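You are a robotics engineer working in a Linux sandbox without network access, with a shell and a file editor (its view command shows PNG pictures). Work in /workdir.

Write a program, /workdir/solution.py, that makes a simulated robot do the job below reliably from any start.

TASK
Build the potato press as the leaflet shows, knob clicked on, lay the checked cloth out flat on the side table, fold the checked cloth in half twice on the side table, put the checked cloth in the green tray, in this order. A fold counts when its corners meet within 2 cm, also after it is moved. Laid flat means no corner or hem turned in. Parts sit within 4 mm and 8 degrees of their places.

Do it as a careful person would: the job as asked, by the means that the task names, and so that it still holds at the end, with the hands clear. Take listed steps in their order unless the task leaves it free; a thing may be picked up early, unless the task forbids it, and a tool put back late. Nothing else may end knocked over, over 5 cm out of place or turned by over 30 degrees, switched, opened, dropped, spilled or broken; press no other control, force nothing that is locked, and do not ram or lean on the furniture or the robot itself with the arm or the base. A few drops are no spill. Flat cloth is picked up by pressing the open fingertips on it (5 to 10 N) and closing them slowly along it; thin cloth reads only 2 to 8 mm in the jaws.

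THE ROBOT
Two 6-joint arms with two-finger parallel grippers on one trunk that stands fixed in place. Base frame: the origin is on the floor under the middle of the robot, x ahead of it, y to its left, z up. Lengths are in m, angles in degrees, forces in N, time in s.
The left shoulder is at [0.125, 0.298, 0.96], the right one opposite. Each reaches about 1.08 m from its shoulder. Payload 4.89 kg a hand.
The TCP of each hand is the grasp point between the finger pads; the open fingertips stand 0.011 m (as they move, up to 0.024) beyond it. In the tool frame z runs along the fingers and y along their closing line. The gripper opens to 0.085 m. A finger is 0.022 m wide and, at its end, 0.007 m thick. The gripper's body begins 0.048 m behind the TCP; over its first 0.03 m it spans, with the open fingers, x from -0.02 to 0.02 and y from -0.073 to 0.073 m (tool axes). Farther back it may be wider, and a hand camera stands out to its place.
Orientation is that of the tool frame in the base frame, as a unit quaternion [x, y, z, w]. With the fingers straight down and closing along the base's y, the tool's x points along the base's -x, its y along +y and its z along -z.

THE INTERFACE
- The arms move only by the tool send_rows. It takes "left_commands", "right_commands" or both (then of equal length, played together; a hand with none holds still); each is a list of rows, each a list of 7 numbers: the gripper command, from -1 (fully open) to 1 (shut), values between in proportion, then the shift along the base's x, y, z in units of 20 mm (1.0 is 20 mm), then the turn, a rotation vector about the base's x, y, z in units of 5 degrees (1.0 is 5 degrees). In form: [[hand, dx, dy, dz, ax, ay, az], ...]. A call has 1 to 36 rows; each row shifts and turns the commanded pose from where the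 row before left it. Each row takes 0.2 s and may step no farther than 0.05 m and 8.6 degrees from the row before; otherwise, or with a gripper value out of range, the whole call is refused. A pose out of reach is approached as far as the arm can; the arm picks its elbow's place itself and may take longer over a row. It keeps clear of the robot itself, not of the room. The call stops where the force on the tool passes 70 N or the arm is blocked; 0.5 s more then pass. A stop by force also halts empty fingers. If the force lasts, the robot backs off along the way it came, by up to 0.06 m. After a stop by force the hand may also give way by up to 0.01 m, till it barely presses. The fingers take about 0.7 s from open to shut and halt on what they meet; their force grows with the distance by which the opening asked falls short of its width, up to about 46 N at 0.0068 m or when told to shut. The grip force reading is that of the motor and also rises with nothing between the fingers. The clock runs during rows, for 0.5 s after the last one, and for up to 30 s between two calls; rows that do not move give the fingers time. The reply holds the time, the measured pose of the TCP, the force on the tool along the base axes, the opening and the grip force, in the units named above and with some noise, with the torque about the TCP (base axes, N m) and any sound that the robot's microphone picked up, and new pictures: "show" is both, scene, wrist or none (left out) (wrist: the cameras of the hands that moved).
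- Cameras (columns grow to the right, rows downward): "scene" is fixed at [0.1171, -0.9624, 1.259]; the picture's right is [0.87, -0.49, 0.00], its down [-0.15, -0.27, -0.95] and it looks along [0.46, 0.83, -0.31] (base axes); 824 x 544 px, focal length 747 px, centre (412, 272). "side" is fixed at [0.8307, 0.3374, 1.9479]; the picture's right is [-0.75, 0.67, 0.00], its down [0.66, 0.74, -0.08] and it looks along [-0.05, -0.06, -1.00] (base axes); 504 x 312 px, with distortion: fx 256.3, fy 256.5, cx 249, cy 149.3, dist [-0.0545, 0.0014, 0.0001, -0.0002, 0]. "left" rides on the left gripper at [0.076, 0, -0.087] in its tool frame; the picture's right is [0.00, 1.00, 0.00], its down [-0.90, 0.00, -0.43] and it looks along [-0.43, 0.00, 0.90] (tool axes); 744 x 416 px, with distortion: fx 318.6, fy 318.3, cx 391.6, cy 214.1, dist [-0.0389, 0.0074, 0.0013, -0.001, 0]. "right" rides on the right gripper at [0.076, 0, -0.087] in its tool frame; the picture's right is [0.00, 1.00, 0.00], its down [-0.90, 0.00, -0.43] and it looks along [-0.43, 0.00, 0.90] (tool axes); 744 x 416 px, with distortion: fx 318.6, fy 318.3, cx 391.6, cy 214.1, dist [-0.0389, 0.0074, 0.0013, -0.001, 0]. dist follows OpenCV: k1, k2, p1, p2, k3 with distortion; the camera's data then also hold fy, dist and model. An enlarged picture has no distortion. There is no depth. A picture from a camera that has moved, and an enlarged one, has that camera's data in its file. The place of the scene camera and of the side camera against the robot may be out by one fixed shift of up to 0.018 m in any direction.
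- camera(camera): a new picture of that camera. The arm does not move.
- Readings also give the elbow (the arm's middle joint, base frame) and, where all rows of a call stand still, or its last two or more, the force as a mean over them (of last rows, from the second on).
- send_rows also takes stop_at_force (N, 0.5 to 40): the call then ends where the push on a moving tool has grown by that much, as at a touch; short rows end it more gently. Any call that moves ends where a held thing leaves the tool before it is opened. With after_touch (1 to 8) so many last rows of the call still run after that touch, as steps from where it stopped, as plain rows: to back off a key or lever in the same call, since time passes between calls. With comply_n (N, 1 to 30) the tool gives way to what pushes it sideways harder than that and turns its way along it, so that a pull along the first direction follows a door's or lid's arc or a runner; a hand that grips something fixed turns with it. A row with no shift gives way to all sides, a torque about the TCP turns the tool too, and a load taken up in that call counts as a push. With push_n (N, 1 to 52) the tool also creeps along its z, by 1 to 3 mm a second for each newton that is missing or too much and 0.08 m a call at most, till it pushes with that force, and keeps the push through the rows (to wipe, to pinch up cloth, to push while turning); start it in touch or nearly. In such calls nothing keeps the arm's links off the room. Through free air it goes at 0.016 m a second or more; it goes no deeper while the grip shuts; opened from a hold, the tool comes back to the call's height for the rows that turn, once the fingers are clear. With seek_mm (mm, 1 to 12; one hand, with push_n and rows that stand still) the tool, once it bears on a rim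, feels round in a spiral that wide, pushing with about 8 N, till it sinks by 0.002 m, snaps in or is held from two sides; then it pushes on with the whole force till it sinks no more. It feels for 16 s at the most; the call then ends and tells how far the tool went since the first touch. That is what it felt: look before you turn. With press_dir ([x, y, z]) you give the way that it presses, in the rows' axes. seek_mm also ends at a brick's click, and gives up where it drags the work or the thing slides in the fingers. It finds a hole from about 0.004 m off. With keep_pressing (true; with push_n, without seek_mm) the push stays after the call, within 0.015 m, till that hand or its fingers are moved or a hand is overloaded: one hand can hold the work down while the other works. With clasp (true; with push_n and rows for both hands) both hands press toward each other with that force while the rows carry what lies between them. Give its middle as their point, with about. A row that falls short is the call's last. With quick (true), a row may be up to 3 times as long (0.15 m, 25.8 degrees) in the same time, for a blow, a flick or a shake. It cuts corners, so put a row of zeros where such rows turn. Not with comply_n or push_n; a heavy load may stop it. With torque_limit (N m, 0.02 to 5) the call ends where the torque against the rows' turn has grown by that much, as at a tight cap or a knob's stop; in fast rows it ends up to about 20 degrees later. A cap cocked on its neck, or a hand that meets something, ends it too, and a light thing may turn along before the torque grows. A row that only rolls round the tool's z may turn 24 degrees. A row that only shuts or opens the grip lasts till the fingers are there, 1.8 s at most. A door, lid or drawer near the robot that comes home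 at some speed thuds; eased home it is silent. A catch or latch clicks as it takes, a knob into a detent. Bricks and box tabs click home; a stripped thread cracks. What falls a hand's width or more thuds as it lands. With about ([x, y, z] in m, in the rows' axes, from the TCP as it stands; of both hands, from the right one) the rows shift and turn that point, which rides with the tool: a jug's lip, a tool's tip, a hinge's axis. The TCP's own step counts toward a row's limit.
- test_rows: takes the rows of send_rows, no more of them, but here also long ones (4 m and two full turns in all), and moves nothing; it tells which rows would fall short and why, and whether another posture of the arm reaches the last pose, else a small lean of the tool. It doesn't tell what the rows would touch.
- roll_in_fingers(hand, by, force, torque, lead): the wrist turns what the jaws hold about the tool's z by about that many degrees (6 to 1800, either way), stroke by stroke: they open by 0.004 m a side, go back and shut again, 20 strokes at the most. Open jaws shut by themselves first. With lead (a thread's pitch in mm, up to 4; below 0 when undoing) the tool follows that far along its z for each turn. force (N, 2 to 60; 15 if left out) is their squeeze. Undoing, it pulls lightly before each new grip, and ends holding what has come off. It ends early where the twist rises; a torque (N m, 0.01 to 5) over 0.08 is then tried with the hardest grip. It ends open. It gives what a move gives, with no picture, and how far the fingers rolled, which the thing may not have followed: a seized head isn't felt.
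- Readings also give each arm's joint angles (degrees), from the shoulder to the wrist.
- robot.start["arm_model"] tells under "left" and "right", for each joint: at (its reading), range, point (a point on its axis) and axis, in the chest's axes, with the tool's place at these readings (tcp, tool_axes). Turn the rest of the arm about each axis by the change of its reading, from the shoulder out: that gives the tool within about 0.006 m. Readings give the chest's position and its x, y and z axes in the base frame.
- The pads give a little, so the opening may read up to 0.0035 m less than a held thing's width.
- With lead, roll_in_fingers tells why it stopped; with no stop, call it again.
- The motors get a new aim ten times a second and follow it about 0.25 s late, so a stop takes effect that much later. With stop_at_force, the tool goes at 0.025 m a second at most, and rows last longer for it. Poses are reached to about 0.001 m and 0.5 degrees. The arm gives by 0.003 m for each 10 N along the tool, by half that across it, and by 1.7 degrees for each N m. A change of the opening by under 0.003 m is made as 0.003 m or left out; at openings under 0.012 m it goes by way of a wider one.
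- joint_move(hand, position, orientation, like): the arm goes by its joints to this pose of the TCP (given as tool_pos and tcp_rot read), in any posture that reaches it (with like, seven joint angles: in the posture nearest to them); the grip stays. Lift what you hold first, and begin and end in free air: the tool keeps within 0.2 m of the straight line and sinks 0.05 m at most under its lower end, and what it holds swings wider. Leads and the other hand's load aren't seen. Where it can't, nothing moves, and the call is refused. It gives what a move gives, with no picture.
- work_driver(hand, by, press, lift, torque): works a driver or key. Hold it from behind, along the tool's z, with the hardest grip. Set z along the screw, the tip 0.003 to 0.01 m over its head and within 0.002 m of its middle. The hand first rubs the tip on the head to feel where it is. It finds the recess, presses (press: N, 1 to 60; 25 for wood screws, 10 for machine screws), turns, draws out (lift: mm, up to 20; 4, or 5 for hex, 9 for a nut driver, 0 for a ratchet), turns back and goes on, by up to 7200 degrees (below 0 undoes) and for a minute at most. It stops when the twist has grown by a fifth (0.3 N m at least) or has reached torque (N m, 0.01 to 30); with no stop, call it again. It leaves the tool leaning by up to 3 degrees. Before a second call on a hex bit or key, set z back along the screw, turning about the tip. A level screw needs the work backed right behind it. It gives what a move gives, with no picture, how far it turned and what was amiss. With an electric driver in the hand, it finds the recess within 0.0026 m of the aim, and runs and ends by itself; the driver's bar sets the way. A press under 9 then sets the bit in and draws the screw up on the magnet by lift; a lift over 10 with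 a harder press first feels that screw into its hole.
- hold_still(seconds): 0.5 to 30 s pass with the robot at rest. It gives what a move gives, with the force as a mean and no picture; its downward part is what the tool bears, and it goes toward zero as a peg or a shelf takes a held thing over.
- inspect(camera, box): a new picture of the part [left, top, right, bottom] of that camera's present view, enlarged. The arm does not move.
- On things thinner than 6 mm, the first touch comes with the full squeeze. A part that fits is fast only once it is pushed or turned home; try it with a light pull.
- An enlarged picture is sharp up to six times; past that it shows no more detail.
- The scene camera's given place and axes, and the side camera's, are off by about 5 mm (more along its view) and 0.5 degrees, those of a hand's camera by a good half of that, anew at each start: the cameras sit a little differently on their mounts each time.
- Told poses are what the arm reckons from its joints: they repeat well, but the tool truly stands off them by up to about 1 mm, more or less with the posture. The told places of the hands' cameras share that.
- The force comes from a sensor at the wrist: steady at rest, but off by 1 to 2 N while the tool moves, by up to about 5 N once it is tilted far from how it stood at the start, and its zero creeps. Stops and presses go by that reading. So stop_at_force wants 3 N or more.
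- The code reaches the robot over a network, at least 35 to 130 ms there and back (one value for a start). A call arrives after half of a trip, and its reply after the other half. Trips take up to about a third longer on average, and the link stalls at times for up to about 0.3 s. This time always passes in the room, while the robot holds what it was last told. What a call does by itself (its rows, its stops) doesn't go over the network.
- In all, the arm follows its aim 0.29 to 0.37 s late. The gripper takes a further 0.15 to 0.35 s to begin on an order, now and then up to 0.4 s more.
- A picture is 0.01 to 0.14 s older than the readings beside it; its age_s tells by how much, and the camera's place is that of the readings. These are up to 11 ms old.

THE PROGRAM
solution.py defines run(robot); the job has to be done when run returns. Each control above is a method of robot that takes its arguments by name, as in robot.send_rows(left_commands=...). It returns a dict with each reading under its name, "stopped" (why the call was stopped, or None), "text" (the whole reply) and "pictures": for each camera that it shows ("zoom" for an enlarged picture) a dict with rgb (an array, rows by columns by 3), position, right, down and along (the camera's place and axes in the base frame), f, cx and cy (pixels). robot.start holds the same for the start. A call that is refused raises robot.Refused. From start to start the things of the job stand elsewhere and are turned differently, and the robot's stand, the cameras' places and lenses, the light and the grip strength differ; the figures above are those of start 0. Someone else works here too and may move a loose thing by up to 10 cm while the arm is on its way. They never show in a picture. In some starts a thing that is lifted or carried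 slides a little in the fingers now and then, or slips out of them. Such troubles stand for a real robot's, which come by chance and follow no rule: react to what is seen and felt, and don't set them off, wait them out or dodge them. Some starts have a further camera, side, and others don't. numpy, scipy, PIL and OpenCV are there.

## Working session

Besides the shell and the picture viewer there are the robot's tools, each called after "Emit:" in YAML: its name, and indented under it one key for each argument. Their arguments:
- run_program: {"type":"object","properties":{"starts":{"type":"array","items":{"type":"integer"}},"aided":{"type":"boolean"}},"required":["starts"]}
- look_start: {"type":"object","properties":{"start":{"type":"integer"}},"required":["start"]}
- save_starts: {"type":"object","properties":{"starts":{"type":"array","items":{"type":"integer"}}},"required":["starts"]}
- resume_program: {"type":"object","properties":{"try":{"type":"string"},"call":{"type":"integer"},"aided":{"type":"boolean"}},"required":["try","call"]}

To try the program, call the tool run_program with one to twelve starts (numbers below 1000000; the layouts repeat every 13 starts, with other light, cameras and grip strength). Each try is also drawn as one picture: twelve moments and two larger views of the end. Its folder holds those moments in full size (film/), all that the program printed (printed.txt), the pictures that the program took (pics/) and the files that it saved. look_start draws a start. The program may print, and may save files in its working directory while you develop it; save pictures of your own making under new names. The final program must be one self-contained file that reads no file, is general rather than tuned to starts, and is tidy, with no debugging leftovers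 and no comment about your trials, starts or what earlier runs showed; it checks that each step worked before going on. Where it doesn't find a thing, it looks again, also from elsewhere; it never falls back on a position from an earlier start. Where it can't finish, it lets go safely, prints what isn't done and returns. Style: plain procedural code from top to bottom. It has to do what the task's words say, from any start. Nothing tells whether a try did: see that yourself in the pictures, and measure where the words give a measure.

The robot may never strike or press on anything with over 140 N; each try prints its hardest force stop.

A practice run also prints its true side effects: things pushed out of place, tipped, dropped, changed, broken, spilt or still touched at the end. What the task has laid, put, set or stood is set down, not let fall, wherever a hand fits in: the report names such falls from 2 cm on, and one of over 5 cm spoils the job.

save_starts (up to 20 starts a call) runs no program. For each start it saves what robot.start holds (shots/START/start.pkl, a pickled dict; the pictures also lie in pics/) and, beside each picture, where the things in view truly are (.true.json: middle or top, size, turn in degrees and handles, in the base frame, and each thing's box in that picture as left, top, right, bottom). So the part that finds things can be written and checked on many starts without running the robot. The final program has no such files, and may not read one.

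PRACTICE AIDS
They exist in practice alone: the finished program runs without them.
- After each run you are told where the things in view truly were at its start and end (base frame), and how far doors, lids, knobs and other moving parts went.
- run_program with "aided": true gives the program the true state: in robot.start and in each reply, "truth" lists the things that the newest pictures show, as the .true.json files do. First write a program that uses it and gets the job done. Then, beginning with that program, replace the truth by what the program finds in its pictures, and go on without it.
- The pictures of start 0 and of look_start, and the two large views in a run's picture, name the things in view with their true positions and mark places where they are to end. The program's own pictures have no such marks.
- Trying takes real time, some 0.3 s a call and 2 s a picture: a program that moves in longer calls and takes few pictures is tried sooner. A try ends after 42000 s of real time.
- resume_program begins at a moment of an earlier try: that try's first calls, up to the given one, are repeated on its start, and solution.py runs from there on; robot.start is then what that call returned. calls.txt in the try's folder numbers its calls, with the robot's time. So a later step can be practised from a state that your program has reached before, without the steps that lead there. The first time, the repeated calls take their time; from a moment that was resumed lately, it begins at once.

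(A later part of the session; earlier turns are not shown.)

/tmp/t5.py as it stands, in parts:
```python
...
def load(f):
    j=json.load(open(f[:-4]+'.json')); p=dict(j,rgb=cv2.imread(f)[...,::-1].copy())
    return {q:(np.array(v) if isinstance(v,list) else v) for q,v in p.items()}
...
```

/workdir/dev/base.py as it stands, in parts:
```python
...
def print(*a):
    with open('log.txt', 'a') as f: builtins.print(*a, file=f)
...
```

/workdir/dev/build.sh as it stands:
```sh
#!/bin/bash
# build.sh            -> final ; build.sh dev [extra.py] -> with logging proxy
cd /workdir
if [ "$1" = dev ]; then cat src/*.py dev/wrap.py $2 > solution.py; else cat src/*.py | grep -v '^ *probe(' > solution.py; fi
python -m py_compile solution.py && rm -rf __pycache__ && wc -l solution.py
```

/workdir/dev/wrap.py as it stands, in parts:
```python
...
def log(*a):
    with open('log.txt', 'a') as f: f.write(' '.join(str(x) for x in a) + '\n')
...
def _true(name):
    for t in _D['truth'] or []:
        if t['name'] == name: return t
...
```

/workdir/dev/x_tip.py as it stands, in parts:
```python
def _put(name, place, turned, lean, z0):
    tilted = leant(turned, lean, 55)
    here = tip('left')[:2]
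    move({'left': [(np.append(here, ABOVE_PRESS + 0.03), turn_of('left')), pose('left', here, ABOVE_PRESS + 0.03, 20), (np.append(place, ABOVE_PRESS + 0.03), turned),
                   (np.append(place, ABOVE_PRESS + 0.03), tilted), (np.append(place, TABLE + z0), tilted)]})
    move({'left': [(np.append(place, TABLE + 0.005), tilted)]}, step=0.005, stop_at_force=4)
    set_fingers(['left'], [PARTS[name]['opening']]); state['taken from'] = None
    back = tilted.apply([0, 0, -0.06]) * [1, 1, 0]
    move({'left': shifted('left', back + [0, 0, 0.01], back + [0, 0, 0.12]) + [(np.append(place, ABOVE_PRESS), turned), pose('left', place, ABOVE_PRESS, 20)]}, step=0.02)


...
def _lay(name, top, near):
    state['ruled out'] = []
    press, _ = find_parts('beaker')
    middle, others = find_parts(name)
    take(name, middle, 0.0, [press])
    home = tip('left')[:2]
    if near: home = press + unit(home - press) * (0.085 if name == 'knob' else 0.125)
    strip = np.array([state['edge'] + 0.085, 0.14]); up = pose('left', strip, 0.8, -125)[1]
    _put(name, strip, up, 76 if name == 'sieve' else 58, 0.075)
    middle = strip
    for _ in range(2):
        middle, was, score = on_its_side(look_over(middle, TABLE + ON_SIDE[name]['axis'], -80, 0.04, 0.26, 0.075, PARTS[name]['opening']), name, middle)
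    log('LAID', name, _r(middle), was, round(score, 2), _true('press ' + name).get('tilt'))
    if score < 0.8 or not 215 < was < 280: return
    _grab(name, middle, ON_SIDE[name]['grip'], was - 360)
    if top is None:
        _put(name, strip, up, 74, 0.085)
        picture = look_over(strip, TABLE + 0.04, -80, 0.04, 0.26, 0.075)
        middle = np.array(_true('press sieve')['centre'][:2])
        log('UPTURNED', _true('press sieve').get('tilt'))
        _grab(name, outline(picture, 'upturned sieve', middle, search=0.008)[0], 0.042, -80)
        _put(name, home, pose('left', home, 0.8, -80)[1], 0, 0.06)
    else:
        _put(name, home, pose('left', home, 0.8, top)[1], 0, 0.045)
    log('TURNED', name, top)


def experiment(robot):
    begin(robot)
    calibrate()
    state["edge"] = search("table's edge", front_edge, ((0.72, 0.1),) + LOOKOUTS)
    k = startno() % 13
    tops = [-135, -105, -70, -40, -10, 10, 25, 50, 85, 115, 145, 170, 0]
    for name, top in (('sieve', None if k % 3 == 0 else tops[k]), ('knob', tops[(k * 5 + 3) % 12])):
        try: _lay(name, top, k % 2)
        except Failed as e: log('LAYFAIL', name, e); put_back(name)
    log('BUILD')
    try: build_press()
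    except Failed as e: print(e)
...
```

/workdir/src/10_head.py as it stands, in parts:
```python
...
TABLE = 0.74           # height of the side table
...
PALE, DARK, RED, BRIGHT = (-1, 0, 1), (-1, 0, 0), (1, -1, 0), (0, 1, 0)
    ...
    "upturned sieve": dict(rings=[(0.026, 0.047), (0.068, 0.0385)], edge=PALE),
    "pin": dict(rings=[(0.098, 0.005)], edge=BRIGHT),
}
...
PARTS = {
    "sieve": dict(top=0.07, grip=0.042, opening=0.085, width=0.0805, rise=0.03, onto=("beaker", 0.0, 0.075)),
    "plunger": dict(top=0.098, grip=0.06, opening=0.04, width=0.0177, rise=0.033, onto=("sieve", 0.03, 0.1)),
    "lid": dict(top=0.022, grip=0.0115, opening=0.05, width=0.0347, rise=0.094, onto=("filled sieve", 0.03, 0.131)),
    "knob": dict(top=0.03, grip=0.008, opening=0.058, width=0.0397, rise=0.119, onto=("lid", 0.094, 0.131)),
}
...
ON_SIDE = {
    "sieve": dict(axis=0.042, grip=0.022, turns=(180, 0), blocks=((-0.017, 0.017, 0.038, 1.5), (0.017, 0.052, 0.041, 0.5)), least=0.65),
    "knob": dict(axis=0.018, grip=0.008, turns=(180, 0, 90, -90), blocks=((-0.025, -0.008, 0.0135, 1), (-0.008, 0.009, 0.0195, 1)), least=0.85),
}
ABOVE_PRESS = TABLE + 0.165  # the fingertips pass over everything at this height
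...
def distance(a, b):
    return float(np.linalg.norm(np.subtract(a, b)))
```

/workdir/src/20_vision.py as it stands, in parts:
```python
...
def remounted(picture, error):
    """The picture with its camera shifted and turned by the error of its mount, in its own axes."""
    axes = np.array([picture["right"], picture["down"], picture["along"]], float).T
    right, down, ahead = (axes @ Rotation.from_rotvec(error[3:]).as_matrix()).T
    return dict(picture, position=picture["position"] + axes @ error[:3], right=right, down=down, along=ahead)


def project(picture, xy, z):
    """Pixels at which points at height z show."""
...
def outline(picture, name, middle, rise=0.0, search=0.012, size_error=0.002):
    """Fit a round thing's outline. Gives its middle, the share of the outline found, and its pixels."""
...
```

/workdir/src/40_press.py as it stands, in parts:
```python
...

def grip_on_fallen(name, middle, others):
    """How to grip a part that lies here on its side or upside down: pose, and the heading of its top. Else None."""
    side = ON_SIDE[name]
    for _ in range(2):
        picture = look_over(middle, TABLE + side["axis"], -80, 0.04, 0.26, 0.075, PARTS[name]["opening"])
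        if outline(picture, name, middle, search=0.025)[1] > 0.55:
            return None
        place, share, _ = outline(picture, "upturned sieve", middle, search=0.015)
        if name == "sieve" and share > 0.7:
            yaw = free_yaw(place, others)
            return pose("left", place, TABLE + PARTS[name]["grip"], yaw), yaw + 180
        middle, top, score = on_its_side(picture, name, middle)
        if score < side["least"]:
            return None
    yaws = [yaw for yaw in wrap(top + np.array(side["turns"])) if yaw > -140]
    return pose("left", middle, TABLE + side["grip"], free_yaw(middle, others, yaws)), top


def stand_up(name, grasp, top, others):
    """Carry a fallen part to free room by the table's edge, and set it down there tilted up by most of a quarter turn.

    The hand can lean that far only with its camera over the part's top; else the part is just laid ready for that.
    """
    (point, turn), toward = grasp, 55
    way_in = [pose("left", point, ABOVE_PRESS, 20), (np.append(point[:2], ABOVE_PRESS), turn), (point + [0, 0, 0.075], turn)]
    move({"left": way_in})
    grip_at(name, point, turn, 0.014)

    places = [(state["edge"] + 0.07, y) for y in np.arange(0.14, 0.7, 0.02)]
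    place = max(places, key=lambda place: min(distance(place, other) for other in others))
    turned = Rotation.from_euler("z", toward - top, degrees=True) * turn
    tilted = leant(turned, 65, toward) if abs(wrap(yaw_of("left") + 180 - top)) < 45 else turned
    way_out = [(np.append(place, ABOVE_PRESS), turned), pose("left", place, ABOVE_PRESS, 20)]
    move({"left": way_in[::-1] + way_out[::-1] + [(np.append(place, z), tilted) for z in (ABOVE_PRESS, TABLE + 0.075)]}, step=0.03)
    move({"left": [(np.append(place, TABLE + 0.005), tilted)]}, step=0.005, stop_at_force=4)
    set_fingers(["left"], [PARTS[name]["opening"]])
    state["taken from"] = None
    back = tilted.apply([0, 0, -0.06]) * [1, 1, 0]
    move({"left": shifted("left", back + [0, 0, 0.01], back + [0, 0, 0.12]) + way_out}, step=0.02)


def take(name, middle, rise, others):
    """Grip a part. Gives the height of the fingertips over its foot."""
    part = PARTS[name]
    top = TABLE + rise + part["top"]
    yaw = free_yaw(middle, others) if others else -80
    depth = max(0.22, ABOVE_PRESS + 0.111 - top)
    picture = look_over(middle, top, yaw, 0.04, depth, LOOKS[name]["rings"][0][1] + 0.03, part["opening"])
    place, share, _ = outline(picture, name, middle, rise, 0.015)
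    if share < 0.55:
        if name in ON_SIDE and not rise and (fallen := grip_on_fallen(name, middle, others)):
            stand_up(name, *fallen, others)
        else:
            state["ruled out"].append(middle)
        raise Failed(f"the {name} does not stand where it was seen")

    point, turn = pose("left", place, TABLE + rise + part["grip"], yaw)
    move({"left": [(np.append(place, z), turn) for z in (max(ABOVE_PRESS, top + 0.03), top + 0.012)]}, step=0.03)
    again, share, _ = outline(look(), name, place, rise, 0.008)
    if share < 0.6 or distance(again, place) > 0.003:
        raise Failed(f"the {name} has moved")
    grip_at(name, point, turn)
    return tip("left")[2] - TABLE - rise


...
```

```bash
cd /workdir && for s in 3 5 10 11; do echo == $s; tail -22 runs/032_start$s/log.txt | cut -c1-170 | grep -v '^OK spot' | head -14; ls runs/032_start$s/*.pkl | tail -3; done
```

```text
== 3
  pic 67 take-buildpress call 220
OK outline ['knob'] ([0.6242, 0.2965], 0.67)
FAIL take ['knob'] the knob has moved
  365.9 #221 set_fingers/let_go/put_back 1 l [629,294,782] F[0,1,0] w55.3  
  367.1 #222 let_go/put_back/build_press 2 l [629,294,821] F[0,0,-1] w55.3  
OK put_back ['knob'] 
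  368.5 #223 raise_hands/search/find_parts 3 l [629,294,905] F[0,0,-1] w55.3  
  371.0 #224 search/find_parts/build_press 9 l [730,500,1129] F[0,0,-1] w85.1  
  pic 68 findparts-buildpress call 225
  373.9 #226 look_over/take/build_press 9 l [654,272,906] F[0,0,0] w58.3  
  pic 69 take-buildpressZ call 227
OK outline ['knob'] ([0.6287, 0.2926], 1.0)
  376.2 #228 take/build_press/experiment 7 l [629,292,783] F[1,0,0] w58.3  
  pic 70 take-buildpress call 229
runs/032_start3/p068_findparts-buildpress.pkl
runs/032_start3/p069_take-buildpressZ.pkl
runs/032_start3/p070_take-buildpress.pkl
== 5
  pic 69 take-buildpress call 222
OK outline ['knob'] ([0.7291, 0.348], 0.73)
FAIL take ['knob'] the knob has moved
  345.5 #223 set_fingers/let_go/put_back 1 l [732,354,782] F[-1,0,0] w55.2  
  346.6 #224 let_go/put_back/build_press 2 l [732,354,822] F[-1,0,-1] w55.2  
OK put_back ['knob'] 
  348.0 #225 raise_hands/search/find_parts 3 l [732,354,906] F[-1,0,-1] w55.2  
  350.4 #226 search/find_parts/build_press 8 l [730,500,1129] F[0,0,-1] w85.3  
  pic 70 findparts-buildpress call 227
  353.0 #228 look_over/take/build_press 8 l [748,387,905] F[0,0,0] w58.4  
  pic 71 take-buildpressZ call 229
OK outline ['knob'] ([0.7319, 0.3534], 0.9)
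  355.4 #230 take/build_press/experiment 7 l [732,353,783] F[0,0,0] w58.4  
  pic 72 take-buildpress call 231
runs/032_start5/p070_findparts-buildpress.pkl
runs/032_start5/p071_take-buildpressZ.pkl
runs/032_start5/p072_take-buildpress.pkl
== 10
  pic 67 take-buildpress call 220
OK outline ['knob'] ([0.8202, 0.3676], 0.73)
FAIL take ['knob'] the knob has moved
  329.3 #221 set_fingers/let_go/put_back 1 l [825,372,782] F[0,0,1] w55.2  
  330.4 #222 let_go/put_back/build_press 2 l [824,372,822] F[0,0,0] w55.2  
OK put_back ['knob'] 
  331.7 #223 raise_hands/search/find_parts 3 l [825,372,905] F[-1,0,0] w55.2  
  334.0 #224 search/find_parts/build_press 7 l [730,500,1129] F[0,-1,0] w85.1  
  pic 68 findparts-buildpress call 225
  336.3 #226 look_over/take/build_press 7 l [848,392,906] F[0,0,1] w58.5  
  pic 69 take-buildpressZ call 227
OK outline ['knob'] ([0.8255, 0.3708], 0.98)
  338.4 #228 take/build_press/experiment 7 l [826,371,782] F[0,0,1] w58.0  
  pic 70 take-buildpress call 229
runs/032_start10/p068_findparts-buildpress.pkl
runs/032_start10/p069_take-buildpressZ.pkl
runs/032_start10/p070_take-buildpress.pkl
== 11
  pic 66 take-buildpress call 210
OK outline ['knob'] ([0.6924, 0.4144], 0.73)
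FAIL take ['knob'] the knob has moved
  326.0 #211 set_fingers/let_go/put_back 1 l [693,407,782] F[1,0,0] w55.1  
  327.1 #212 let_go/put_back/build_press 2 l [692,407,822] F[1,0,0] w55.1  
OK put_back ['knob'] 
  328.3 #213 raise_hands/search/find_parts 3 l [692,407,905] F[1,-1,0] w55.1  
  331.4 #214 search/find_parts/build_press 12 l [730,500,1129] F[1,0,0] w85.3  
  pic 67 findparts-buildpress call 215
  334.7 #216 look_over/take/build_press 12 l [689,368,905] F[1,0,0] w58.5  
  pic 68 take-buildpressZ call 217
OK outline ['knob'] ([0.6919, 0.4075], 1.0)
  336.9 #218 take/build_press/experiment 7 l [691,407,783] F[1,-1,0] w58.5  
  pic 69 take-buildpress call 219
runs/032_start11/p067_findparts-buildpress.pkl
runs/032_start11/p068_take-buildpressZ.pkl
runs/032_start11/p069_take-buildpress.pkl
```

```bash
cd /workdir && cat > /tmp/v1.py <<'E'
import pickle,glob,sys,numpy as np,cv2
fs=sys.argv[1:]
ims=[]
for f in fs:
    f=glob.glob(f)[0]
    p=pickle.load(open(f,'rb')); im=np.asarray(p['rgb'])[...,::-1]
    im=cv2.resize(im,(int(im.shape[1]*300/im.shape[0]),300))
    t=[t for t in p['truth'] or [] if t['name'] in('press knob','press sieve')]
    print(f,[(x['name'],x['centre'],x.get('tilt')) for x in t])
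    ims.append(im)
cv2.imwrite('m.png',np.hstack(ims))
E
python /tmp/v1.py 'runs/032_start3/p069*' 'runs/032_start5/p071*' 'runs/032_start11/p068*' "$(ls runs/032_start12/p*take-buildpressZ.pkl | tail -1)"; grep -A12 'LAID knob' runs/032_start5/log.txt | cut -c1-150; grep -A14 'LAID knob' runs/032_start11/log.txt | cut -c1-150
```

```text
runs/032_start3/p069_take-buildpressZ.pkl [('press sieve', [0.818, 0.534, 0.805], 0), ('press knob', [0.631, 0.29, 0.755], 180)]
runs/032_start5/p071_take-buildpressZ.pkl [('press sieve', [0.766, 0.416, 0.805], 0), ('press knob', [0.734, 0.356, 0.755], 180)]
runs/032_start11/p068_take-buildpressZ.pkl [('press sieve', [0.675, 0.301, 0.805], 0), ('press knob', [0.692, 0.404, 0.755], 180)]
runs/032_start12/p039_take-buildpressZ.pkl [('press sieve', [0.874, 0.477, 0.805], 0), ('press knob', [0.657, 0.132, 0.755], 0)]
LAID knob [672,126] 240 0.94 74
  104.3 #52 experiment 34 l [671,126,823] F[0,0,0] w57.6  
  108.0 #53 grip_at/experiment 8 l [672,125,748] F[0,0,0] w57.6  
  109.6 #54 set_fingers/grip_at/experiment 1 l [672,125,748] F[0,0,0] w39.6  
  117.4 #55 experiment 35 l [698,373,786] F[0,0,-1] w39.6  
  119.2 #56 experiment 9 l [698,374,768] F[0,0,-1] w39.6 STOP stopped in row 6 (left hand): the force on the tool changed by as much as was asked; the
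  120.6 #57 set_fingers/experiment 1 l [698,374,768] F[0,0,-1] w58.0  
  123.8 #58 experiment 12 l [697,374,905] F[0,0,0] w58.0  
TURNED knob -10
BUILD
  126.0 #59 search/find_parts/build_press 7 l [730,500,1130] F[0,0,-1] w84.8  
  pic 18 findparts-buildpress call 60
OK spot ['beaker'] ([0.7712, 0.4184], 0.77)
LAID knob [672,127] 240 0.94 74
  87.6 #48 experiment 34 l [671,126,823] F[1,0,1] w58.5  
  91.3 #49 grip_at/experiment 8 l [672,127,748] F[1,-1,1] w58.5  
  93.4 #50 set_fingers/grip_at/experiment 1 l [672,127,748] F[1,0,1] w39.5  
  101.3 #51 experiment 36 l [723,324,934] F[1,0,0] w39.5  
  103.6 #52 experiment 8 l [735,370,785] F[1,0,0] w39.5  
  105.2 #53 experiment 8 l [735,370,772] F[1,0,1] w39.5 STOP stopped in row 5 (left hand): the force on the tool changed by as much as was asked; the 
  106.4 #54 set_fingers/experiment 1 l [735,370,772] F[2,1,1] w58.5  
  111.9 #55 experiment 24 l [735,369,905] F[1,0,0] w58.8  
TURNED knob 145
BUILD
  114.0 #56 search/find_parts/build_press 7 l [729,500,1130] F[1,0,0] w85.3  
  pic 18 findparts-buildpress call 57
OK spot ['beaker'] ([0.6788, 0.2998], 0.87)
  115.1 #58 search/find_parts/build_press 1 l [730,500,1130] F[1,0,0] w85.3  
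```

View /workdir/m.png

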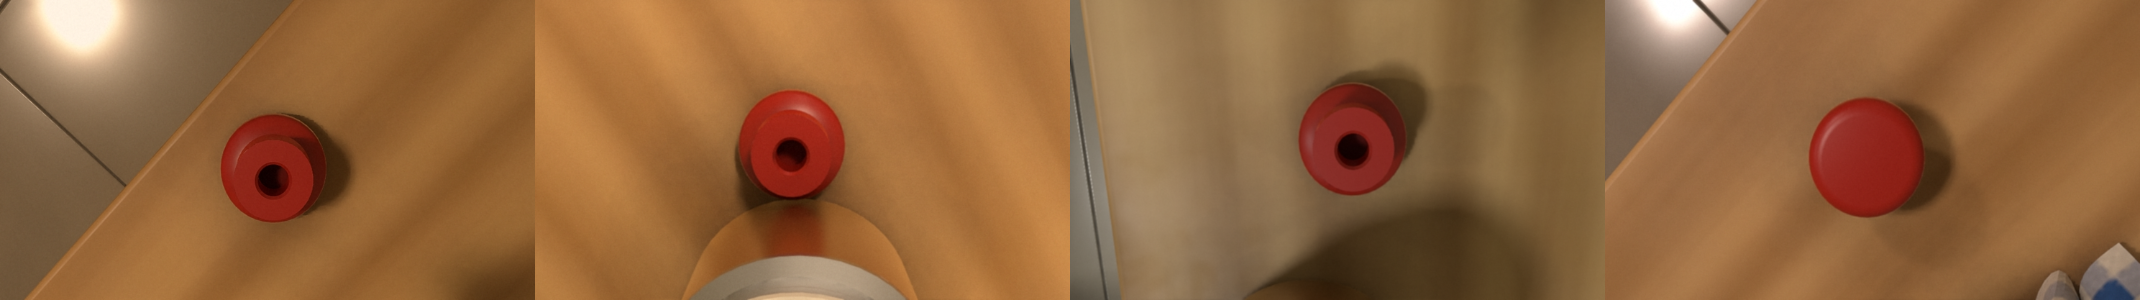

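```bash
cd /workdir && python - <<'E'
p='src/10_head.py'
s=open(p).read()
s=s.replace('''    "pin": dict(''','''    "upturned knob": dict(rings=[(0.03, 0.0055)], edge=DARK),
    "pin": dict(''')
open(p,'w').write(s)

p='src/40_press.py'
s=open(p).read()
s=s.replace('''def grip_on_fallen(name, middle, others):''','''def standing(picture, name, near, rise=0.0, search=0.015):
    """Where a part stands the right way up, or None. Upside down, the knob has much the same outline but shows its bore."""
    place, share, _ = outline(picture, name, near, rise, search)
    bore = name == "knob" and outline(picture, "upturned knob", place, rise, 0.005)[1] > 0.7
    return place if share > 0.55 and not bore else None


def grip_on_fallen(name, middle, others):''')
s=s.replace('''        if outline(picture, name, middle, search=0.025)[1] > 0.55:
            return None
        place, share, _ = outline(picture, "upturned sieve", middle, search=0.015)
        if name == "sieve" and share > 0.7:
''','''        if standing(picture, name, middle, search=0.025) is not None:
            return None
        place, share, _ = outline(picture, "upturned " + name, middle)
        if share > 0.7:
''')
s=s.replace('''    place, share, _ = outline(picture, name, middle, rise, 0.015)
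    if share < 0.55:
        if name in ON_SIDE''','''    place = standing(picture, name, middle, rise)
    if place is None:
        if name in ON_SIDE''')
s=s.replace('''    place = max(places, key=lambda place: min(distance(place, other) for other in others))
''','''    place = max(places, key=lambda place: min(0.2, *(distance(place, other) for other in others)))
''')
s=s.replace('''[(np.append(place, z), tilted) for z in (ABOVE_PRESS, TABLE + 0.075)]}, step=0.03)''','''[(np.append(place, TABLE + 0.075), then) for then in (turned, tilted)]}, step=0.03)''')
open(p,'w').write(s)

p='dev/x_tip.py'
s=open(p).read()
s=s.replace("""(np.append(place, ABOVE_PRESS + 0.03), tilted), (np.append(place, TABLE + z0), tilted)]})""","""(np.append(place, TABLE + z0), turned), (np.append(place, TABLE + z0), tilted)]})""")
s=s.replace("76 if name == 'sieve' else 58","63 if name == 'sieve' else 58").replace("up, 74, 0.085","up, 64, 0.085").replace("(0.085 if name == 'knob' else 0.125)","(0.1 if name == 'knob' else 0.135)")
s=s.replace("_true('press sieve')","_true('press ' + name)").replace("outline(picture, 'upturned sieve', middle, search=0.008)[0], 0.042","middle, PARTS[name]['grip']")
s=s.replace("('knob', tops[(k * 5 + 3) % 12])","('knob', None if k % 3 == 1 else tops[(k * 5 + 3) % 12])")
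s=s.replace("""        log('UPTURNED', _true('press ' + name).get('tilt'))
""","""        log('UPTURNED', name, _true('press ' + name).get('tilt'))
        if _true('press ' + name).get('tilt') < 170: return
""")
open(p,'w').write(s)
E
dev/build.sh && cat > /tmp/t8.py <<'E'
import sys,glob,pickle,numpy as np
sys.path.insert(0,'/workdir'); import solution as S
def pk(f):
    p=pickle.load(open(f,'rb')); return S.remounted(p,p['mount'])
from collections import defaultdict
R=defaultdict(list)
for f in sorted(glob.glob('runs/032*/p*Z.pkl')+glob.glob('runs/031*/p*Z.pkl')+glob.glob('runs/029*/p*take*Z.pkl')):
    if 'take' not in f and 'fallen' not in f: continue
    p=pk(f)
    for t in p['truth'] or []:
        if t['name']=='press knob' and t['centre'][2]<.765:
            c=np.array(t['centre'][:2]); u=S.project(p,c,.755); H,W=p['rgb'].shape[:2]
            if not(.3*W<u[0]<.7*W and .25*H<u[1]<.75*H): continue
            k=round(t.get('tilt',0)/90)
            o=[]
            for d in ([0,0],[.005,0],[-.003,.005]):
                pl,sh,_=S.outline(p,'upturned knob',c+d); o.append((round(sh,2),round(1000*np.linalg.norm(pl-c),1)))
            R[k].append((S.standing(p,'knob',c+[.004,0]) is not None,o))
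for k in R:
    print(k,len(R[k]),'standing',sum(a for a,_ in R[k]),'bore shares',np.percentile([x[0] for _,o in R[k] for x in o],[0,10,50,90,100]).round(2), 'err',np.percentile([x[1] for _,o in R[k] for x in o],[50,90,100]))
E
python /tmp/t8.py; rm -rf __pycache__
```

```text
1267 solution.py
0 51 standing 51 bore shares [0.   0.   0.22 0.42 0.64] err [10.3  17.04 20.9 ]
1 90 standing 0 bore shares [0.   0.   0.3  0.57 0.8 ] err [ 5.55 13.81 19.6 ]
2 56 standing 0 bore shares [0.9  0.92 1.   1.   1.  ] err [0.8 1.1 1.4]
```

```bash
cd /workdir && sed -i 's/"upturned knob", place, rise, 0.005)\[1\] > 0.7/"upturned knob", place, rise, 0.005)[1] > 0.85/' src/40_press.py && python - <<'E'
p='src/40_press.py'
s=open(p).read()
s=s.replace('''"upturned " + name, middle)
        if share > 0.7:''','''"upturned " + name, middle)
        if share > 0.85:''')
open(p,'w').write(s)
E
dev/build.sh && python /tmp/t8.py; rm -rf __pycache__; dev/build.sh dev dev/x_tip.py
```

```text
1267 solution.py
0 51 standing 51 bore shares [0.   0.   0.22 0.42 0.64] err [10.3  17.04 20.9 ]
1 90 standing 0 bore shares [0.   0.   0.3  0.57 0.8 ] err [ 5.55 13.81 19.6 ]
2 56 standing 0 bore shares [0.9  0.92 1.   1.   1.  ] err [0.8 1.1 1.4]
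1418 solution.py
```

Emit:
run_program:
  starts: [1,3,4,5,6,7,8,9]
  aided: true

```text
start 1: the program ran to its end; ended at 478 s after 254 calls; force stops 0; side effects: none; picture: runs/033_start1/film.png
truly, at the start (base frame, m): press beaker middle [0.867, 0.509, 0.777], turned 35.0 degrees; press sieve middle [0.884, 0.685, 0.775], turned -173.0 degrees; press plunger middle [0.764, 0.662, 0.789], turned 48.0 degrees; guide lid middle [0.738, 0.516, 0.751], turned -85.0 degrees; press knob middle [0.851, 0.386, 0.755], turned 57.0 degrees; checked cloth middle [0.905, 0.208, 0.76], its own corners [[0.807, 0.223, 0.75], [0.872, 0.165, 0.741], [0.994, 0.139, 0.741], [0.984, 0.364, 0.747]], 32% lying open; cloth tray top [0.868, -0.178, 0.744], turned -65.0 degrees; green tray middle [0.868, -0.178, 0.752], turned -65.0 degrees
truly, at the end (base frame, m): press beaker middle [0.868, 0.509, 0.777], turned 35.0 degrees; press sieve middle [0.867, 0.508, 0.805], turned 152.0 degrees; press plunger middle [0.866, 0.509, 0.822], turned 13.0 degrees; guide lid middle [0.867, 0.509, 0.845], turned -121.0 degrees; press knob middle [0.686, 0.171, 0.755], turned 168.0 degrees; checked cloth middle [0.905, 0.208, 0.76], its own corners [[0.807, 0.223, 0.75], [0.872, 0.165, 0.741], [0.994, 0.139, 0.741], [0.984, 0.364, 0.747]], 32% lying open; side table top [0.895, 0.2, 0.74], turned -90.0 degrees; cloth tray top [0.868, -0.178, 0.744], turned -65.0 degrees; green tray middle [0.868, -0.178, 0.752], turned -65.0 degrees
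truly, parts that move: door lever turns from 0 (shut) to 40 (open) degrees: -0 at the start, -0 to -0 on the way, -0 at the end
the knob does not stand where it was seen

start 3: the program ran to its end; ended at 444 s after 250 calls; force stops 0; side effects: press knob on the floor; picture: runs/033_start3/film.png
truly, at the start (base frame, m): press beaker middle [0.817, 0.53, 0.777], turned 169.0 degrees; press sieve middle [0.876, 0.699, 0.775], turned 37.0 degrees; press plunger middle [0.726, 0.694, 0.789], turned 96.0 degrees; guide lid middle [0.646, 0.539, 0.751], turned -51.0 degrees; press knob middle [0.812, 0.414, 0.755], turned -63.0 degrees; checked cloth middle [0.887, 0.206, 0.762], its own corners [[0.796, 0.22, 0.749], [0.854, 0.148, 0.741], [0.96, 0.128, 0.741], [0.965, 0.355, 0.762]], 29% lying open; cloth tray top [0.848, -0.153, 0.744], turned -117.0 degrees; green tray middle [0.848, -0.153, 0.752], turned -117.0 degrees
truly, at the end (base frame, m): press beaker middle [0.817, 0.53, 0.777], turned 169.0 degrees; press sieve middle [0.817, 0.53, 0.805], turned -1.0 degrees; press plunger middle [0.817, 0.531, 0.822], turned 62.0 degrees; guide lid middle [0.817, 0.531, 0.845], turned -86.0 degrees; press knob middle [-0.078, -0.789, 0.018], turned -152.0 degrees; checked cloth middle [0.887, 0.206, 0.762], its own corners [[0.796, 0.22, 0.749], [0.854, 0.148, 0.741], [0.96, 0.128, 0.741], [0.965, 0.355, 0.762]], 29% lying open; side table top [0.895, 0.2, 0.74], turned -90.0 degrees; cloth tray top [0.848, -0.153, 0.744], turned -117.0 degrees; green tray middle [0.848, -0.153, 0.752], turned -117.0 degrees
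truly, parts that move: door lever turns from 0 (shut) to 40 (open) degrees: -0 at the start, -0 to -0 on the way, -0 at the end
the knob is not to be seen

start 4: the program ran to its end; ended at 211 s after 95 calls; force stops 0; side effects: press basket is still touched; picture: runs/033_start4/film.png
truly, at the start (base frame, m): press beaker middle [0.765, 0.409, 0.777], turned 36.0 degrees; press sieve middle [0.895, 0.638, 0.775], turned -49.0 degrees; press plunger middle [0.773, 0.607, 0.789], turned 89.0 degrees; guide lid middle [0.663, 0.624, 0.751], turned -162.0 degrees; press knob middle [0.652, 0.451, 0.755], turned 24.0 degrees; checked cloth middle [0.819, 0.182, 0.76], its own corners [[0.744, 0.226, 0.741], [0.78, 0.135, 0.741], [0.916, 0.113, 0.741], [0.9, 0.333, 0.741]], 31% lying open; side table top [0.895, 0.2, 0.74], turned -90.0 degrees; cloth tray top [0.889, -0.061, 0.744], turned -97.0 degrees; door lever middle [0.489, 0.972, 1.021], turned to -0.0 degrees (shut 0.0, open 40.0); green tray middle [0.889, -0.061, 0.752], turned -97.0 degrees
truly, at the end (base frame, m): press beaker middle [0.765, 0.409, 0.777], turned 36.0 degrees; press sieve middle [0.658, 0.131, 0.94], turned 83.0 degrees; press plunger middle [0.773, 0.607, 0.789], turned 89.0 degrees; guide lid middle [0.663, 0.624, 0.751], turned -162.0 degrees; press knob middle [0.64, -0.052, 0.758], turned -119.0 degrees; checked cloth middle [0.819, 0.182, 0.76], its own corners [[0.744, 0.226, 0.741], [0.78, 0.135, 0.741], [0.916, 0.113, 0.741], [0.9, 0.333, 0.741]], 31% lying open; side table top [0.895, 0.2, 0.74], turned -90.0 degrees; cloth tray top [0.889, -0.061, 0.744], turned -97.0 degrees; green tray middle [0.889, -0.061, 0.752], turned -97.0 degrees
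truly, parts that move: door lever turns from 0 (shut) to 40 (open) degrees: -0 at the start, -0 to -0 on the way, -0 at the end
an arm fell short of its aim

start 5: the program ran to its end; ended at 296 s after 157 calls; force stops 0; side effects: none; picture: runs/033_start5/film.png
truly, at the start (base frame, m): press beaker middle [0.765, 0.416, 0.777], turned -2.0 degrees; press sieve middle [0.872, 0.634, 0.775], turned -108.0 degrees; press plunger middle [0.683, 0.685, 0.789], turned -19.0 degrees; guide lid middle [0.737, 0.556, 0.751], turned -87.0 degrees; press knob middle [0.665, 0.354, 0.755], turned -13.0 degrees; checked cloth middle [0.857, 0.148, 0.759], its own corners [[0.764, 0.157, 0.75], [0.812, 0.087, 0.741], [0.938, 0.07, 0.741], [0.903, 0.309, 0.741]], 28% lying open; side table top [0.895, 0.2, 0.74], turned -90.0 degrees; cloth tray top [0.894, -0.114, 0.744], turned -99.0 degrees
truly, at the end (base frame, m): press beaker middle [0.765, 0.416, 0.777], turned -2.0 degrees; press sieve middle [0.765, 0.416, 0.805], turned -143.0 degrees; press plunger middle [0.765, 0.416, 0.822], turned -54.0 degrees; guide lid middle [0.764, 0.415, 0.845], turned -122.0 degrees; press knob middle [0.765, 0.416, 0.873], turned 7.0 degrees; checked cloth middle [0.857, 0.148, 0.759], its own corners [[0.764, 0.157, 0.75], [0.812, 0.087, 0.741], [0.938, 0.07, 0.741], [0.903, 0.309, 0.741]], 28% lying open; side table top [0.895, 0.2, 0.74], turned -90.0 degrees; cloth tray top [0.894, -0.114, 0.744], turned -99.0 degrees; potato press leaflet middle [1.073, 0.53, 0.873], turned -90.0 degrees

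start 6: the program ran to its end; ended at 312 s after 170 calls; force stops 0; side effects: none; picture: runs/033_start6/film.png
truly, at the start (base frame, m): press beaker middle [0.797, 0.457, 0.777], turned -80.0 degrees; press sieve middle [0.877, 0.641, 0.775], turned -85.0 degrees; press plunger middle [0.697, 0.701, 0.789], turned 137.0 degrees; guide lid middle [0.657, 0.551, 0.751], turned -46.0 degrees; press knob middle [0.67, 0.332, 0.755], turned -8.0 degrees; checked cloth middle [0.827, 0.215, 0.76], its own corners [[0.733, 0.242, 0.746], [0.798, 0.165, 0.741], [0.935, 0.163, 0.741], [0.826, 0.347, 0.741]], 27% lying open; side table top [0.895, 0.25, 0.74], turned -90.0 degrees; cloth tray top [0.792, -0.116, 0.744], turned -65.0 degrees
truly, at the end (base frame, m): press beaker middle [0.797, 0.457, 0.777], turned -80.0 degrees; press sieve middle [0.796, 0.457, 0.805], turned -114.0 degrees; press plunger middle [0.797, 0.457, 0.822], turned 112.0 degrees; guide lid middle [0.796, 0.457, 0.845], turned -86.0 degrees; press knob middle [0.797, 0.457, 0.873], turned 66.0 degrees; checked cloth middle [0.827, 0.215, 0.76], its own corners [[0.733, 0.242, 0.746], [0.798, 0.165, 0.741], [0.935, 0.163, 0.741], [0.826, 0.347, 0.741]], 27% lying open; side table top [0.895, 0.25, 0.74], turned -90.0 degrees; cloth tray top [0.792, -0.116, 0.744], turned -65.0 degrees; potato press leaflet middle [1.084, 0.655, 0.873], turned -90.0 degrees; green tray middle [0.792, -0.116, 0.752], turned -65.0 degrees
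truly, parts that move: door lever turns from 0 (shut) to 40 (open) degrees: -0 at the start, -0 to -0 on the way, -0 at the end

start 7: the program ran to its end; ended at 509 s after 262 calls; force stops 0; side effects: none; picture: runs/033_start7/film.png
truly, at the start (base frame, m): press beaker middle [0.867, 0.447, 0.777], turned -80.0 degrees; press sieve middle [0.904, 0.587, 0.775], turned -84.0 degrees; press plunger middle [0.79, 0.657, 0.789], turned -11.0 degrees; guide lid middle [0.74, 0.393, 0.751], turned 11.0 degrees; press knob middle [0.657, 0.511, 0.755], turned 64.0 degrees; checked cloth middle [0.847, 0.15, 0.765], its own corners [[0.778, 0.184, 0.741], [0.834, 0.091, 0.741], [0.926, 0.085, 0.741], [0.846, 0.266, 0.764]], 18% lying open; cloth tray top [0.826, -0.07, 0.744], turned -104.0 degrees; green tray middle [0.826, -0.07, 0.752], turned -104.0 degrees
truly, at the end (base frame, m): press beaker middle [0.872, 0.446, 0.777], turned -83.0 degrees; press sieve middle [0.872, 0.445, 0.805], turned -89.0 degrees; press plunger middle [0.871, 0.445, 0.822], turned -46.0 degrees; guide lid middle [0.871, 0.445, 0.845], turned -144.0 degrees; press knob middle [0.681, 0.174, 0.755], turned 140.0 degrees; checked cloth middle [0.847, 0.15, 0.765], its own corners [[0.778, 0.184, 0.741], [0.834, 0.091, 0.741], [0.926, 0.085, 0.741], [0.846, 0.266, 0.764]], 18% lying open; side table top [0.895, 0.2, 0.74], turned -90.0 degrees; cloth tray top [0.826, -0.07, 0.744], turned -104.0 degrees; green tray middle [0.826, -0.07, 0.752], turned -104.0 degrees
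truly, parts that move: door lever turns from 0 (shut) to 40 (open) degrees: -0 at the start, -0 to -0 on the way, -0 at the end
the knob is not to be seen

start 8: the program ran to its end; ended at 328 s after 176 calls; force stops 0; side effects: none; picture: runs/033_start8/film.png
truly, at the start (base frame, m): press beaker middle [0.9, 0.45, 0.777], turned -45.0 degrees; press sieve middle [0.899, 0.63, 0.775], turned -164.0 degrees; press plunger middle [0.696, 0.642, 0.789], turned 173.0 degrees; guide lid middle [0.69, 0.422, 0.751], turned 70.0 degrees; press knob middle [0.789, 0.468, 0.755], turned 10.0 degrees; checked cloth middle [0.862, 0.168, 0.761], its own corners [[0.777, 0.213, 0.752], [0.827, 0.123, 0.741], [0.923, 0.07, 0.741], [0.964, 0.298, 0.741]], 30% lying open; side table top [0.895, 0.2, 0.74], turned -90.0 degrees; cloth tray top [0.858, -0.165, 0.744], turned -116.0 degrees; door lever middle [0.489, 0.972, 1.021], turned to -0.0 degrees (shut 0.0, open 40.0)
truly, at the end (base frame, m): press beaker middle [0.9, 0.45, 0.777], turned -45.0 degrees; press sieve middle [0.902, 0.449, 0.805], turned 162.0 degrees; press plunger middle [0.903, 0.45, 0.822], turned 138.0 degrees; guide lid middle [0.902, 0.45, 0.845], turned -26.0 degrees; press knob middle [0.903, 0.45, 0.873], turned 74.0 degrees; checked cloth middle [0.862, 0.168, 0.761], its own corners [[0.777, 0.213, 0.752], [0.827, 0.123, 0.741], [0.923, 0.07, 0.741], [0.964, 0.298, 0.741]], 30% lying open; side table top [0.895, 0.2, 0.74], turned -90.0 degrees; cloth tray top [0.858, -0.165, 0.744], turned -116.0 degrees; potato press leaflet middle [1.084, 0.605, 0.873], turned -90.0 degrees; green tray middle [0.858, -0.165, 0.752], turned -116.0 degrees
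truly, parts that move: door lever turns from 0 (shut) to 40 (open) degrees: -0 at the start, -0 to -0 on the way, -0 at the end

start 9: the program ran to its end; ended at 348 s after 176 calls; force stops 0; side effects: none; picture: runs/033_start9/film.png
truly, at the start (base frame, m): press beaker middle [0.878, 0.494, 0.777], turned -58.0 degrees; press sieve middle [0.882, 0.663, 0.775], turned -1.0 degrees; press plunger middle [0.745, 0.585, 0.789], turned -90.0 degrees; guide lid middle [0.708, 0.346, 0.751], turned 179.0 degrees; press knob middle [0.666, 0.676, 0.755], turned -113.0 degrees; checked cloth middle [0.828, 0.141, 0.762], its own corners [[0.738, 0.175, 0.748], [0.795, 0.091, 0.741], [0.908, 0.054, 0.741], [0.908, 0.291, 0.741]], 31% lying open; side table top [0.895, 0.2, 0.74], turned -90.0 degrees; cloth tray top [0.839, -0.081, 0.744], turned -94.0 degrees; green tray middle [0.839, -0.081, 0.752], turned -94.0 degrees
truly, at the end (base frame, m): press beaker middle [0.881, 0.492, 0.777], turned -58.0 degrees; press sieve middle [0.881, 0.491, 0.805], turned 9.0 degrees; press plunger middle [0.882, 0.491, 0.822], turned -154.0 degrees; guide lid middle [0.882, 0.491, 0.845], turned 144.0 degrees; press knob middle [0.882, 0.491, 0.873], turned -38.0 degrees; checked cloth middle [0.828, 0.141, 0.762], its own corners [[0.738, 0.175, 0.748], [0.795, 0.091, 0.741], [0.908, 0.054, 0.741], [0.908, 0.291, 0.741]], 31% lying open; side table top [0.895, 0.2, 0.74], turned -90.0 degrees; cloth tray top [0.839, -0.081, 0.744], turned -94.0 degrees; potato press leaflet middle [1.074, 0.603, 0.873], turned -91.0 degrees
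truly, parts that move: door lever turns from 0 (shut) to 40 (open) degrees: -0 at the start, -0 to -0 on the way, -0 at the end
```

```bash
cd /workdir; for s in 1 3 4 5 6 7 8 9; do echo "== $s"; grep -E '^(LAID|UPTURNED|TURNED|LAYFAIL|BUILD|FAIL (stand|put|aim|build)|OK stand_up|OK grip_on_fallen|CRASH)' runs/033_start$s/log.txt | cut -c1-84 | uniq -c | sed 's/^ *1 //;s/^ *//' | tr '\n' ';' | cut -c1-1000; echo; done; for s in 1 5; do awk '/OK take/{f=1} f{print} /LAYFAIL|LAID/{exit}' runs/033_start$s/log.txt | cut -c1-330; done
```

```text
== 1
LAYFAIL sieve an arm fell short of its aim;LAID knob [666,129] 236 0.94 74;UPTURNED knob 180;TURNED knob None;BUILD;OK grip_on_fallen ['knob'] ([0.8516, 0.4141, 0.748], 255);OK stand_up ['knob'] ;6 OK grip_on_fallen ['knob'] None;FAIL build_press [] the knob does not stand where it was seen;

== 3
LAYFAIL sieve an arm fell short of its aim;LAYFAIL knob stopped in row 31 (left hand): the held thing left the tool; the comman;BUILD;FAIL build_press [] the knob is not to be seen;

== 4
LAYFAIL sieve stopped in row 6 (left hand): the held thing left the tool; the comman;LAID knob [672,127] 236 0.94 76;UPTURNED knob 74;BUILD;OK grip_on_fallen ['sieve'] ([0.8655, 0.582, 0.762], 232);FAIL stand_up ['sieve'] an arm fell short of its aim;OK grip_on_fallen ['sieve'] ([0.8883, 0.5728, 0.762], 236);FAIL stand_up ['sieve'] an arm fell short of its aim;FAIL put_back ['sieve'] an arm fell short of its aim;FAIL build_press [] an arm fell short of its aim;

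== 5
LAYFAIL sieve an arm fell short of its aim;LAID knob [670,126] 240 0.94 74;TURNED knob -10;BUILD;OK grip_on_fallen ['knob'] ([0.6816, 0.3653, 0.748], 344);OK stand_up ['knob'] ;

== 6
LAYFAIL sieve an arm fell short of its aim;LAID knob [662,132] 232 0.94 75;TURNED knob 115;BUILD;FAIL put_on ['plunger'] the plunger is not in the fingers;OK grip_on_fallen ['knob'] ([0.6626, 0.3289, 0.748], 116);OK stand_up ['knob'] ;

== 7
LAYFAIL sieve an arm fell short of its aim;LAID knob [664,131] 232 0.94 74;UPTURNED knob 180;TURNED knob None;BUILD;OK grip_on_fallen ['knob'] ([0.7737, 0.4759, 0.748], 150);OK stand_up ['knob'] ;OK grip_on_fallen ['knob'] ([0.6797, 0.1749, 0.748], 135);OK stand_up ['knob'] ;5 OK grip_on_fallen ['knob'] None;FAIL build_press [] the knob is not to be seen;

== 8
LAYFAIL sieve an arm fell short of its aim;LAID knob [667,132] 232 0.94 74;TURNED knob 50;BUILD;OK grip_on_fallen ['knob'] ([0.7896, 0.4708, 0.748], 48);OK stand_up ['knob'] ;OK grip_on_fallen ['knob'] ([0.6647, 0.1412, 0.748], 56);OK stand_up ['knob'] ;

== 9
LAYFAIL sieve an arm fell short of its aim;LAID knob [667,128] 236 0.94 76;TURNED knob -135;BUILD;OK grip_on_fallen ['knob'] ([0.7984, 0.5598, 0.748], 224);OK stand_up ['knob'] ;OK grip_on_fallen ['knob'] ([0.6636, 0.1398, 0.748], 52);OK stand_up ['knob'] ;

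OK take ['sieve'] 0.0421
  41.5 #25 experiment 36 l [678,140,815] F[0,0,-1] w80.3  
  43.9 #26 experiment 8 l [677,140,815] F[1,0,-1] w80.3  ODD ["left hand out of reach, approached as far as the arm can: row 8 (row 8: the arm would meet the robot's body; short by 0.001 m and 3.0 degrees)"]
  44.9 #27 experiment 15 l [677,140,814] F[1,0,-1] w80.3  ODD ["left hand out of reach, approached as far as the arm can: row 1 (row 1: the arm would meet the robot's body; short by 0.005 m and 0.0 degrees)"]
LAYFAIL sieve an arm fell short of its aim
OK take ['sieve'] 0.0424
  41.2 #25 experiment 36 l [678,140,815] F[-1,0,-2] w80.8  
  43.6 #26 experiment 8 l [679,140,815] F[-1,1,-3] w80.8  ODD ["left hand out of reach, approached as far as the arm can: row 8 (row 8: the arm would meet the robot's body; short by 0.001 m and 3.0 degrees)"]
  44.6 #27 experiment 14 l [679,140,813] F[-1,1,-3] w80.8  ODD ["left hand out of reach, approached as far as the arm can: row 1 (row 1: the arm would meet the robot's body; short by 0.003 m and 0.0 degrees)"]
LAYFAIL sieve an arm fell short of its aim
```

```bash
cd /workdir && for s in 1 7; do echo == $s; awk '/OK stand_up/{f=1} f' runs/033_start$s/log.txt | grep -E 'pic|outline|on_its|spot|stand_up' | cut -c1-110 | head -24; done; grep -B9 -m1 'OK stand_up' runs/033_start1/log.txt | cut -c1-150;  python /tmp/v1.py $(ls runs/033_start1/p*Z.pkl | tail -2) $(ls runs/033_start7/p*Z.pkl | tail -2)
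```

```text
== 1
OK stand_up ['knob'] 
  pic 38 findparts-buildpress call 148
OK spot ['knob'] ([0.6798, 0.1847], 0.82)
  pic 39 take-buildpressZ call 150
OK outline ['knob'] ([0.6825, 0.1741], 0.94)
OK outline ['upturned knob'] ([0.6843, 0.1718], 1.0)
  pic 40 griponfallen-takeZ call 152
OK outline ['knob'] ([0.6844, 0.175], 0.92)
OK outline ['upturned knob'] ([0.6849, 0.172], 1.0)
OK outline ['upturned knob'] ([0.6826, 0.1909], 0.42)
OK on_its_side ['knob'] ([0.6868, 0.1802], 76, 0.84)
  pic 41 findparts-buildpress call 156
OK spot ['knob'] ([1.022, 0.4771], 0.03)
  pic 42 findparts-buildpress call 158
OK spot ['knob'] ([1.0206, 0.498], 0.04)
  pic 43 findparts-buildpress call 160
OK spot ['knob'] ([1.0201, 0.474], 0.08)
  pic 44 findparts-buildpress call 162
OK spot ['knob'] ([0.7007, 0.1392], 0.0)
  pic 45 findparts-buildpress call 164
OK spot ['knob'] ([1.0184, 0.4885], 0.09)
  pic 46 findparts-buildpress call 168
OK spot ['knob'] ([0.6808, 0.1836], 0.83)
  pic 47 take-buildpressZ call 170
== 7
OK stand_up ['knob'] 
  pic 38 findparts-buildpress call 147
OK spot ['knob'] ([0.6743, 0.1849], 0.74)
  pic 39 take-buildpressZ call 149
OK outline ['knob'] ([0.6776, 0.177], 0.96)
OK outline ['upturned knob'] ([0.6799, 0.1748], 0.92)
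  pic 40 griponfallen-takeZ call 151
OK outline ['knob'] ([0.679, 0.1781], 0.92)
OK outline ['upturned knob'] ([0.6797, 0.175], 0.93)
OK outline ['upturned knob'] ([0.6797, 0.1749], 0.96)
  314.8 #152 stand_up/take/build_press 25 l [681,175,823] F[1,1,0] w58.1  
  318.6 #153 grip_at/stand_up/take 8 l [679,175,748] F[0,0,1] w58.1  
  320.3 #154 set_fingers/grip_at/stand_up 1 l [680,175,754] F[-2,0,12] w28.4  
  328.2 #155 stand_up/take/build_press 36 l [662,140,899] F[0,1,0] w28.4  
  331.5 #156 stand_up/take/build_press 13 l [662,140,809] F[-3,0,0] w28.4  
  334.6 #157 stand_up/take/build_press 13 l [662,141,763] F[-2,-1,1] w28.4 STOP stopped in row 12 (left hand):
  336.1 #158 set_fingers/stand_up/take 1 l [662,141,763] F[-2,0,0] w58.3  
  344.0 #159 stand_up/take/build_press 36 l [662,140,905] F[1,0,0] w58.3  
  344.9 #160 stand_up/take/build_press 1 l [662,140,905] F[0,1,0] w58.3  
OK stand_up ['knob'] 
  pic 41 findparts-buildpress call 164
OK spot ['knob'] ([0.6753, 0.1838], 0.72)
  pic 42 take-buildpressZ call 166
OK outline ['knob'] ([0.678, 0.1756], 0.94)
  271.4 #136 stand_up/take/build_press 23 l [851,414,822] F[0,0,1] w58.3  
  275.1 #137 grip_at/stand_up/take 8 l [852,414,749] F[0,0,0] w58.3  
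  277.1 #138 set_fingers/grip_at/stand_up 1 l [852,414,753] F[-3,0,10] w28.8  
  285.1 #139 stand_up/take/build_press 36 l [662,140,900] F[-1,0,0] w28.8  
  290.1 #140 stand_up/take/build_press 21 l [662,140,810] F[0,0,1] w28.8  
  293.3 #141 stand_up/take/build_press 14 l [662,140,762] F[0,0,1] w28.4 STOP stopped in row 13 (left hand): the force on the tool changed by as much 
  294.8 #142 set_fingers/stand_up/take 1 l [662,140,762] F[0,0,0] w58.3  
  302.7 #143 stand_up/take/build_press 36 l [661,140,905] F[-1,0,0] w58.3  
  303.7 #144 stand_up/take/build_press 1 l [661,140,905] F[-1,0,0] w58.3  
OK stand_up ['knob'] 
runs/033_start1/p079_take-buildpressZ.pkl [('press sieve', [0.867, 0.508, 0.805], 0), ('press knob', [0.686, 0.171, 0.755], 180)]
runs/033_start1/p080_griponfallen-takeZ.pkl [('press sieve', [0.867, 0.508, 0.805], 0), ('press knob', [0.686, 0.171, 0.755], 180)]
runs/033_start7/p074_take-buildpressZ.pkl [('press sieve', [0.872, 0.445, 0.805], 0), ('press knob', [0.681, 0.174, 0.755], 180)]
runs/033_start7/p075_griponfallen-takeZ.pkl [('press sieve', [0.872, 0.445, 0.805], 0), ('press knob', [0.681, 0.174, 0.755], 180)]
```

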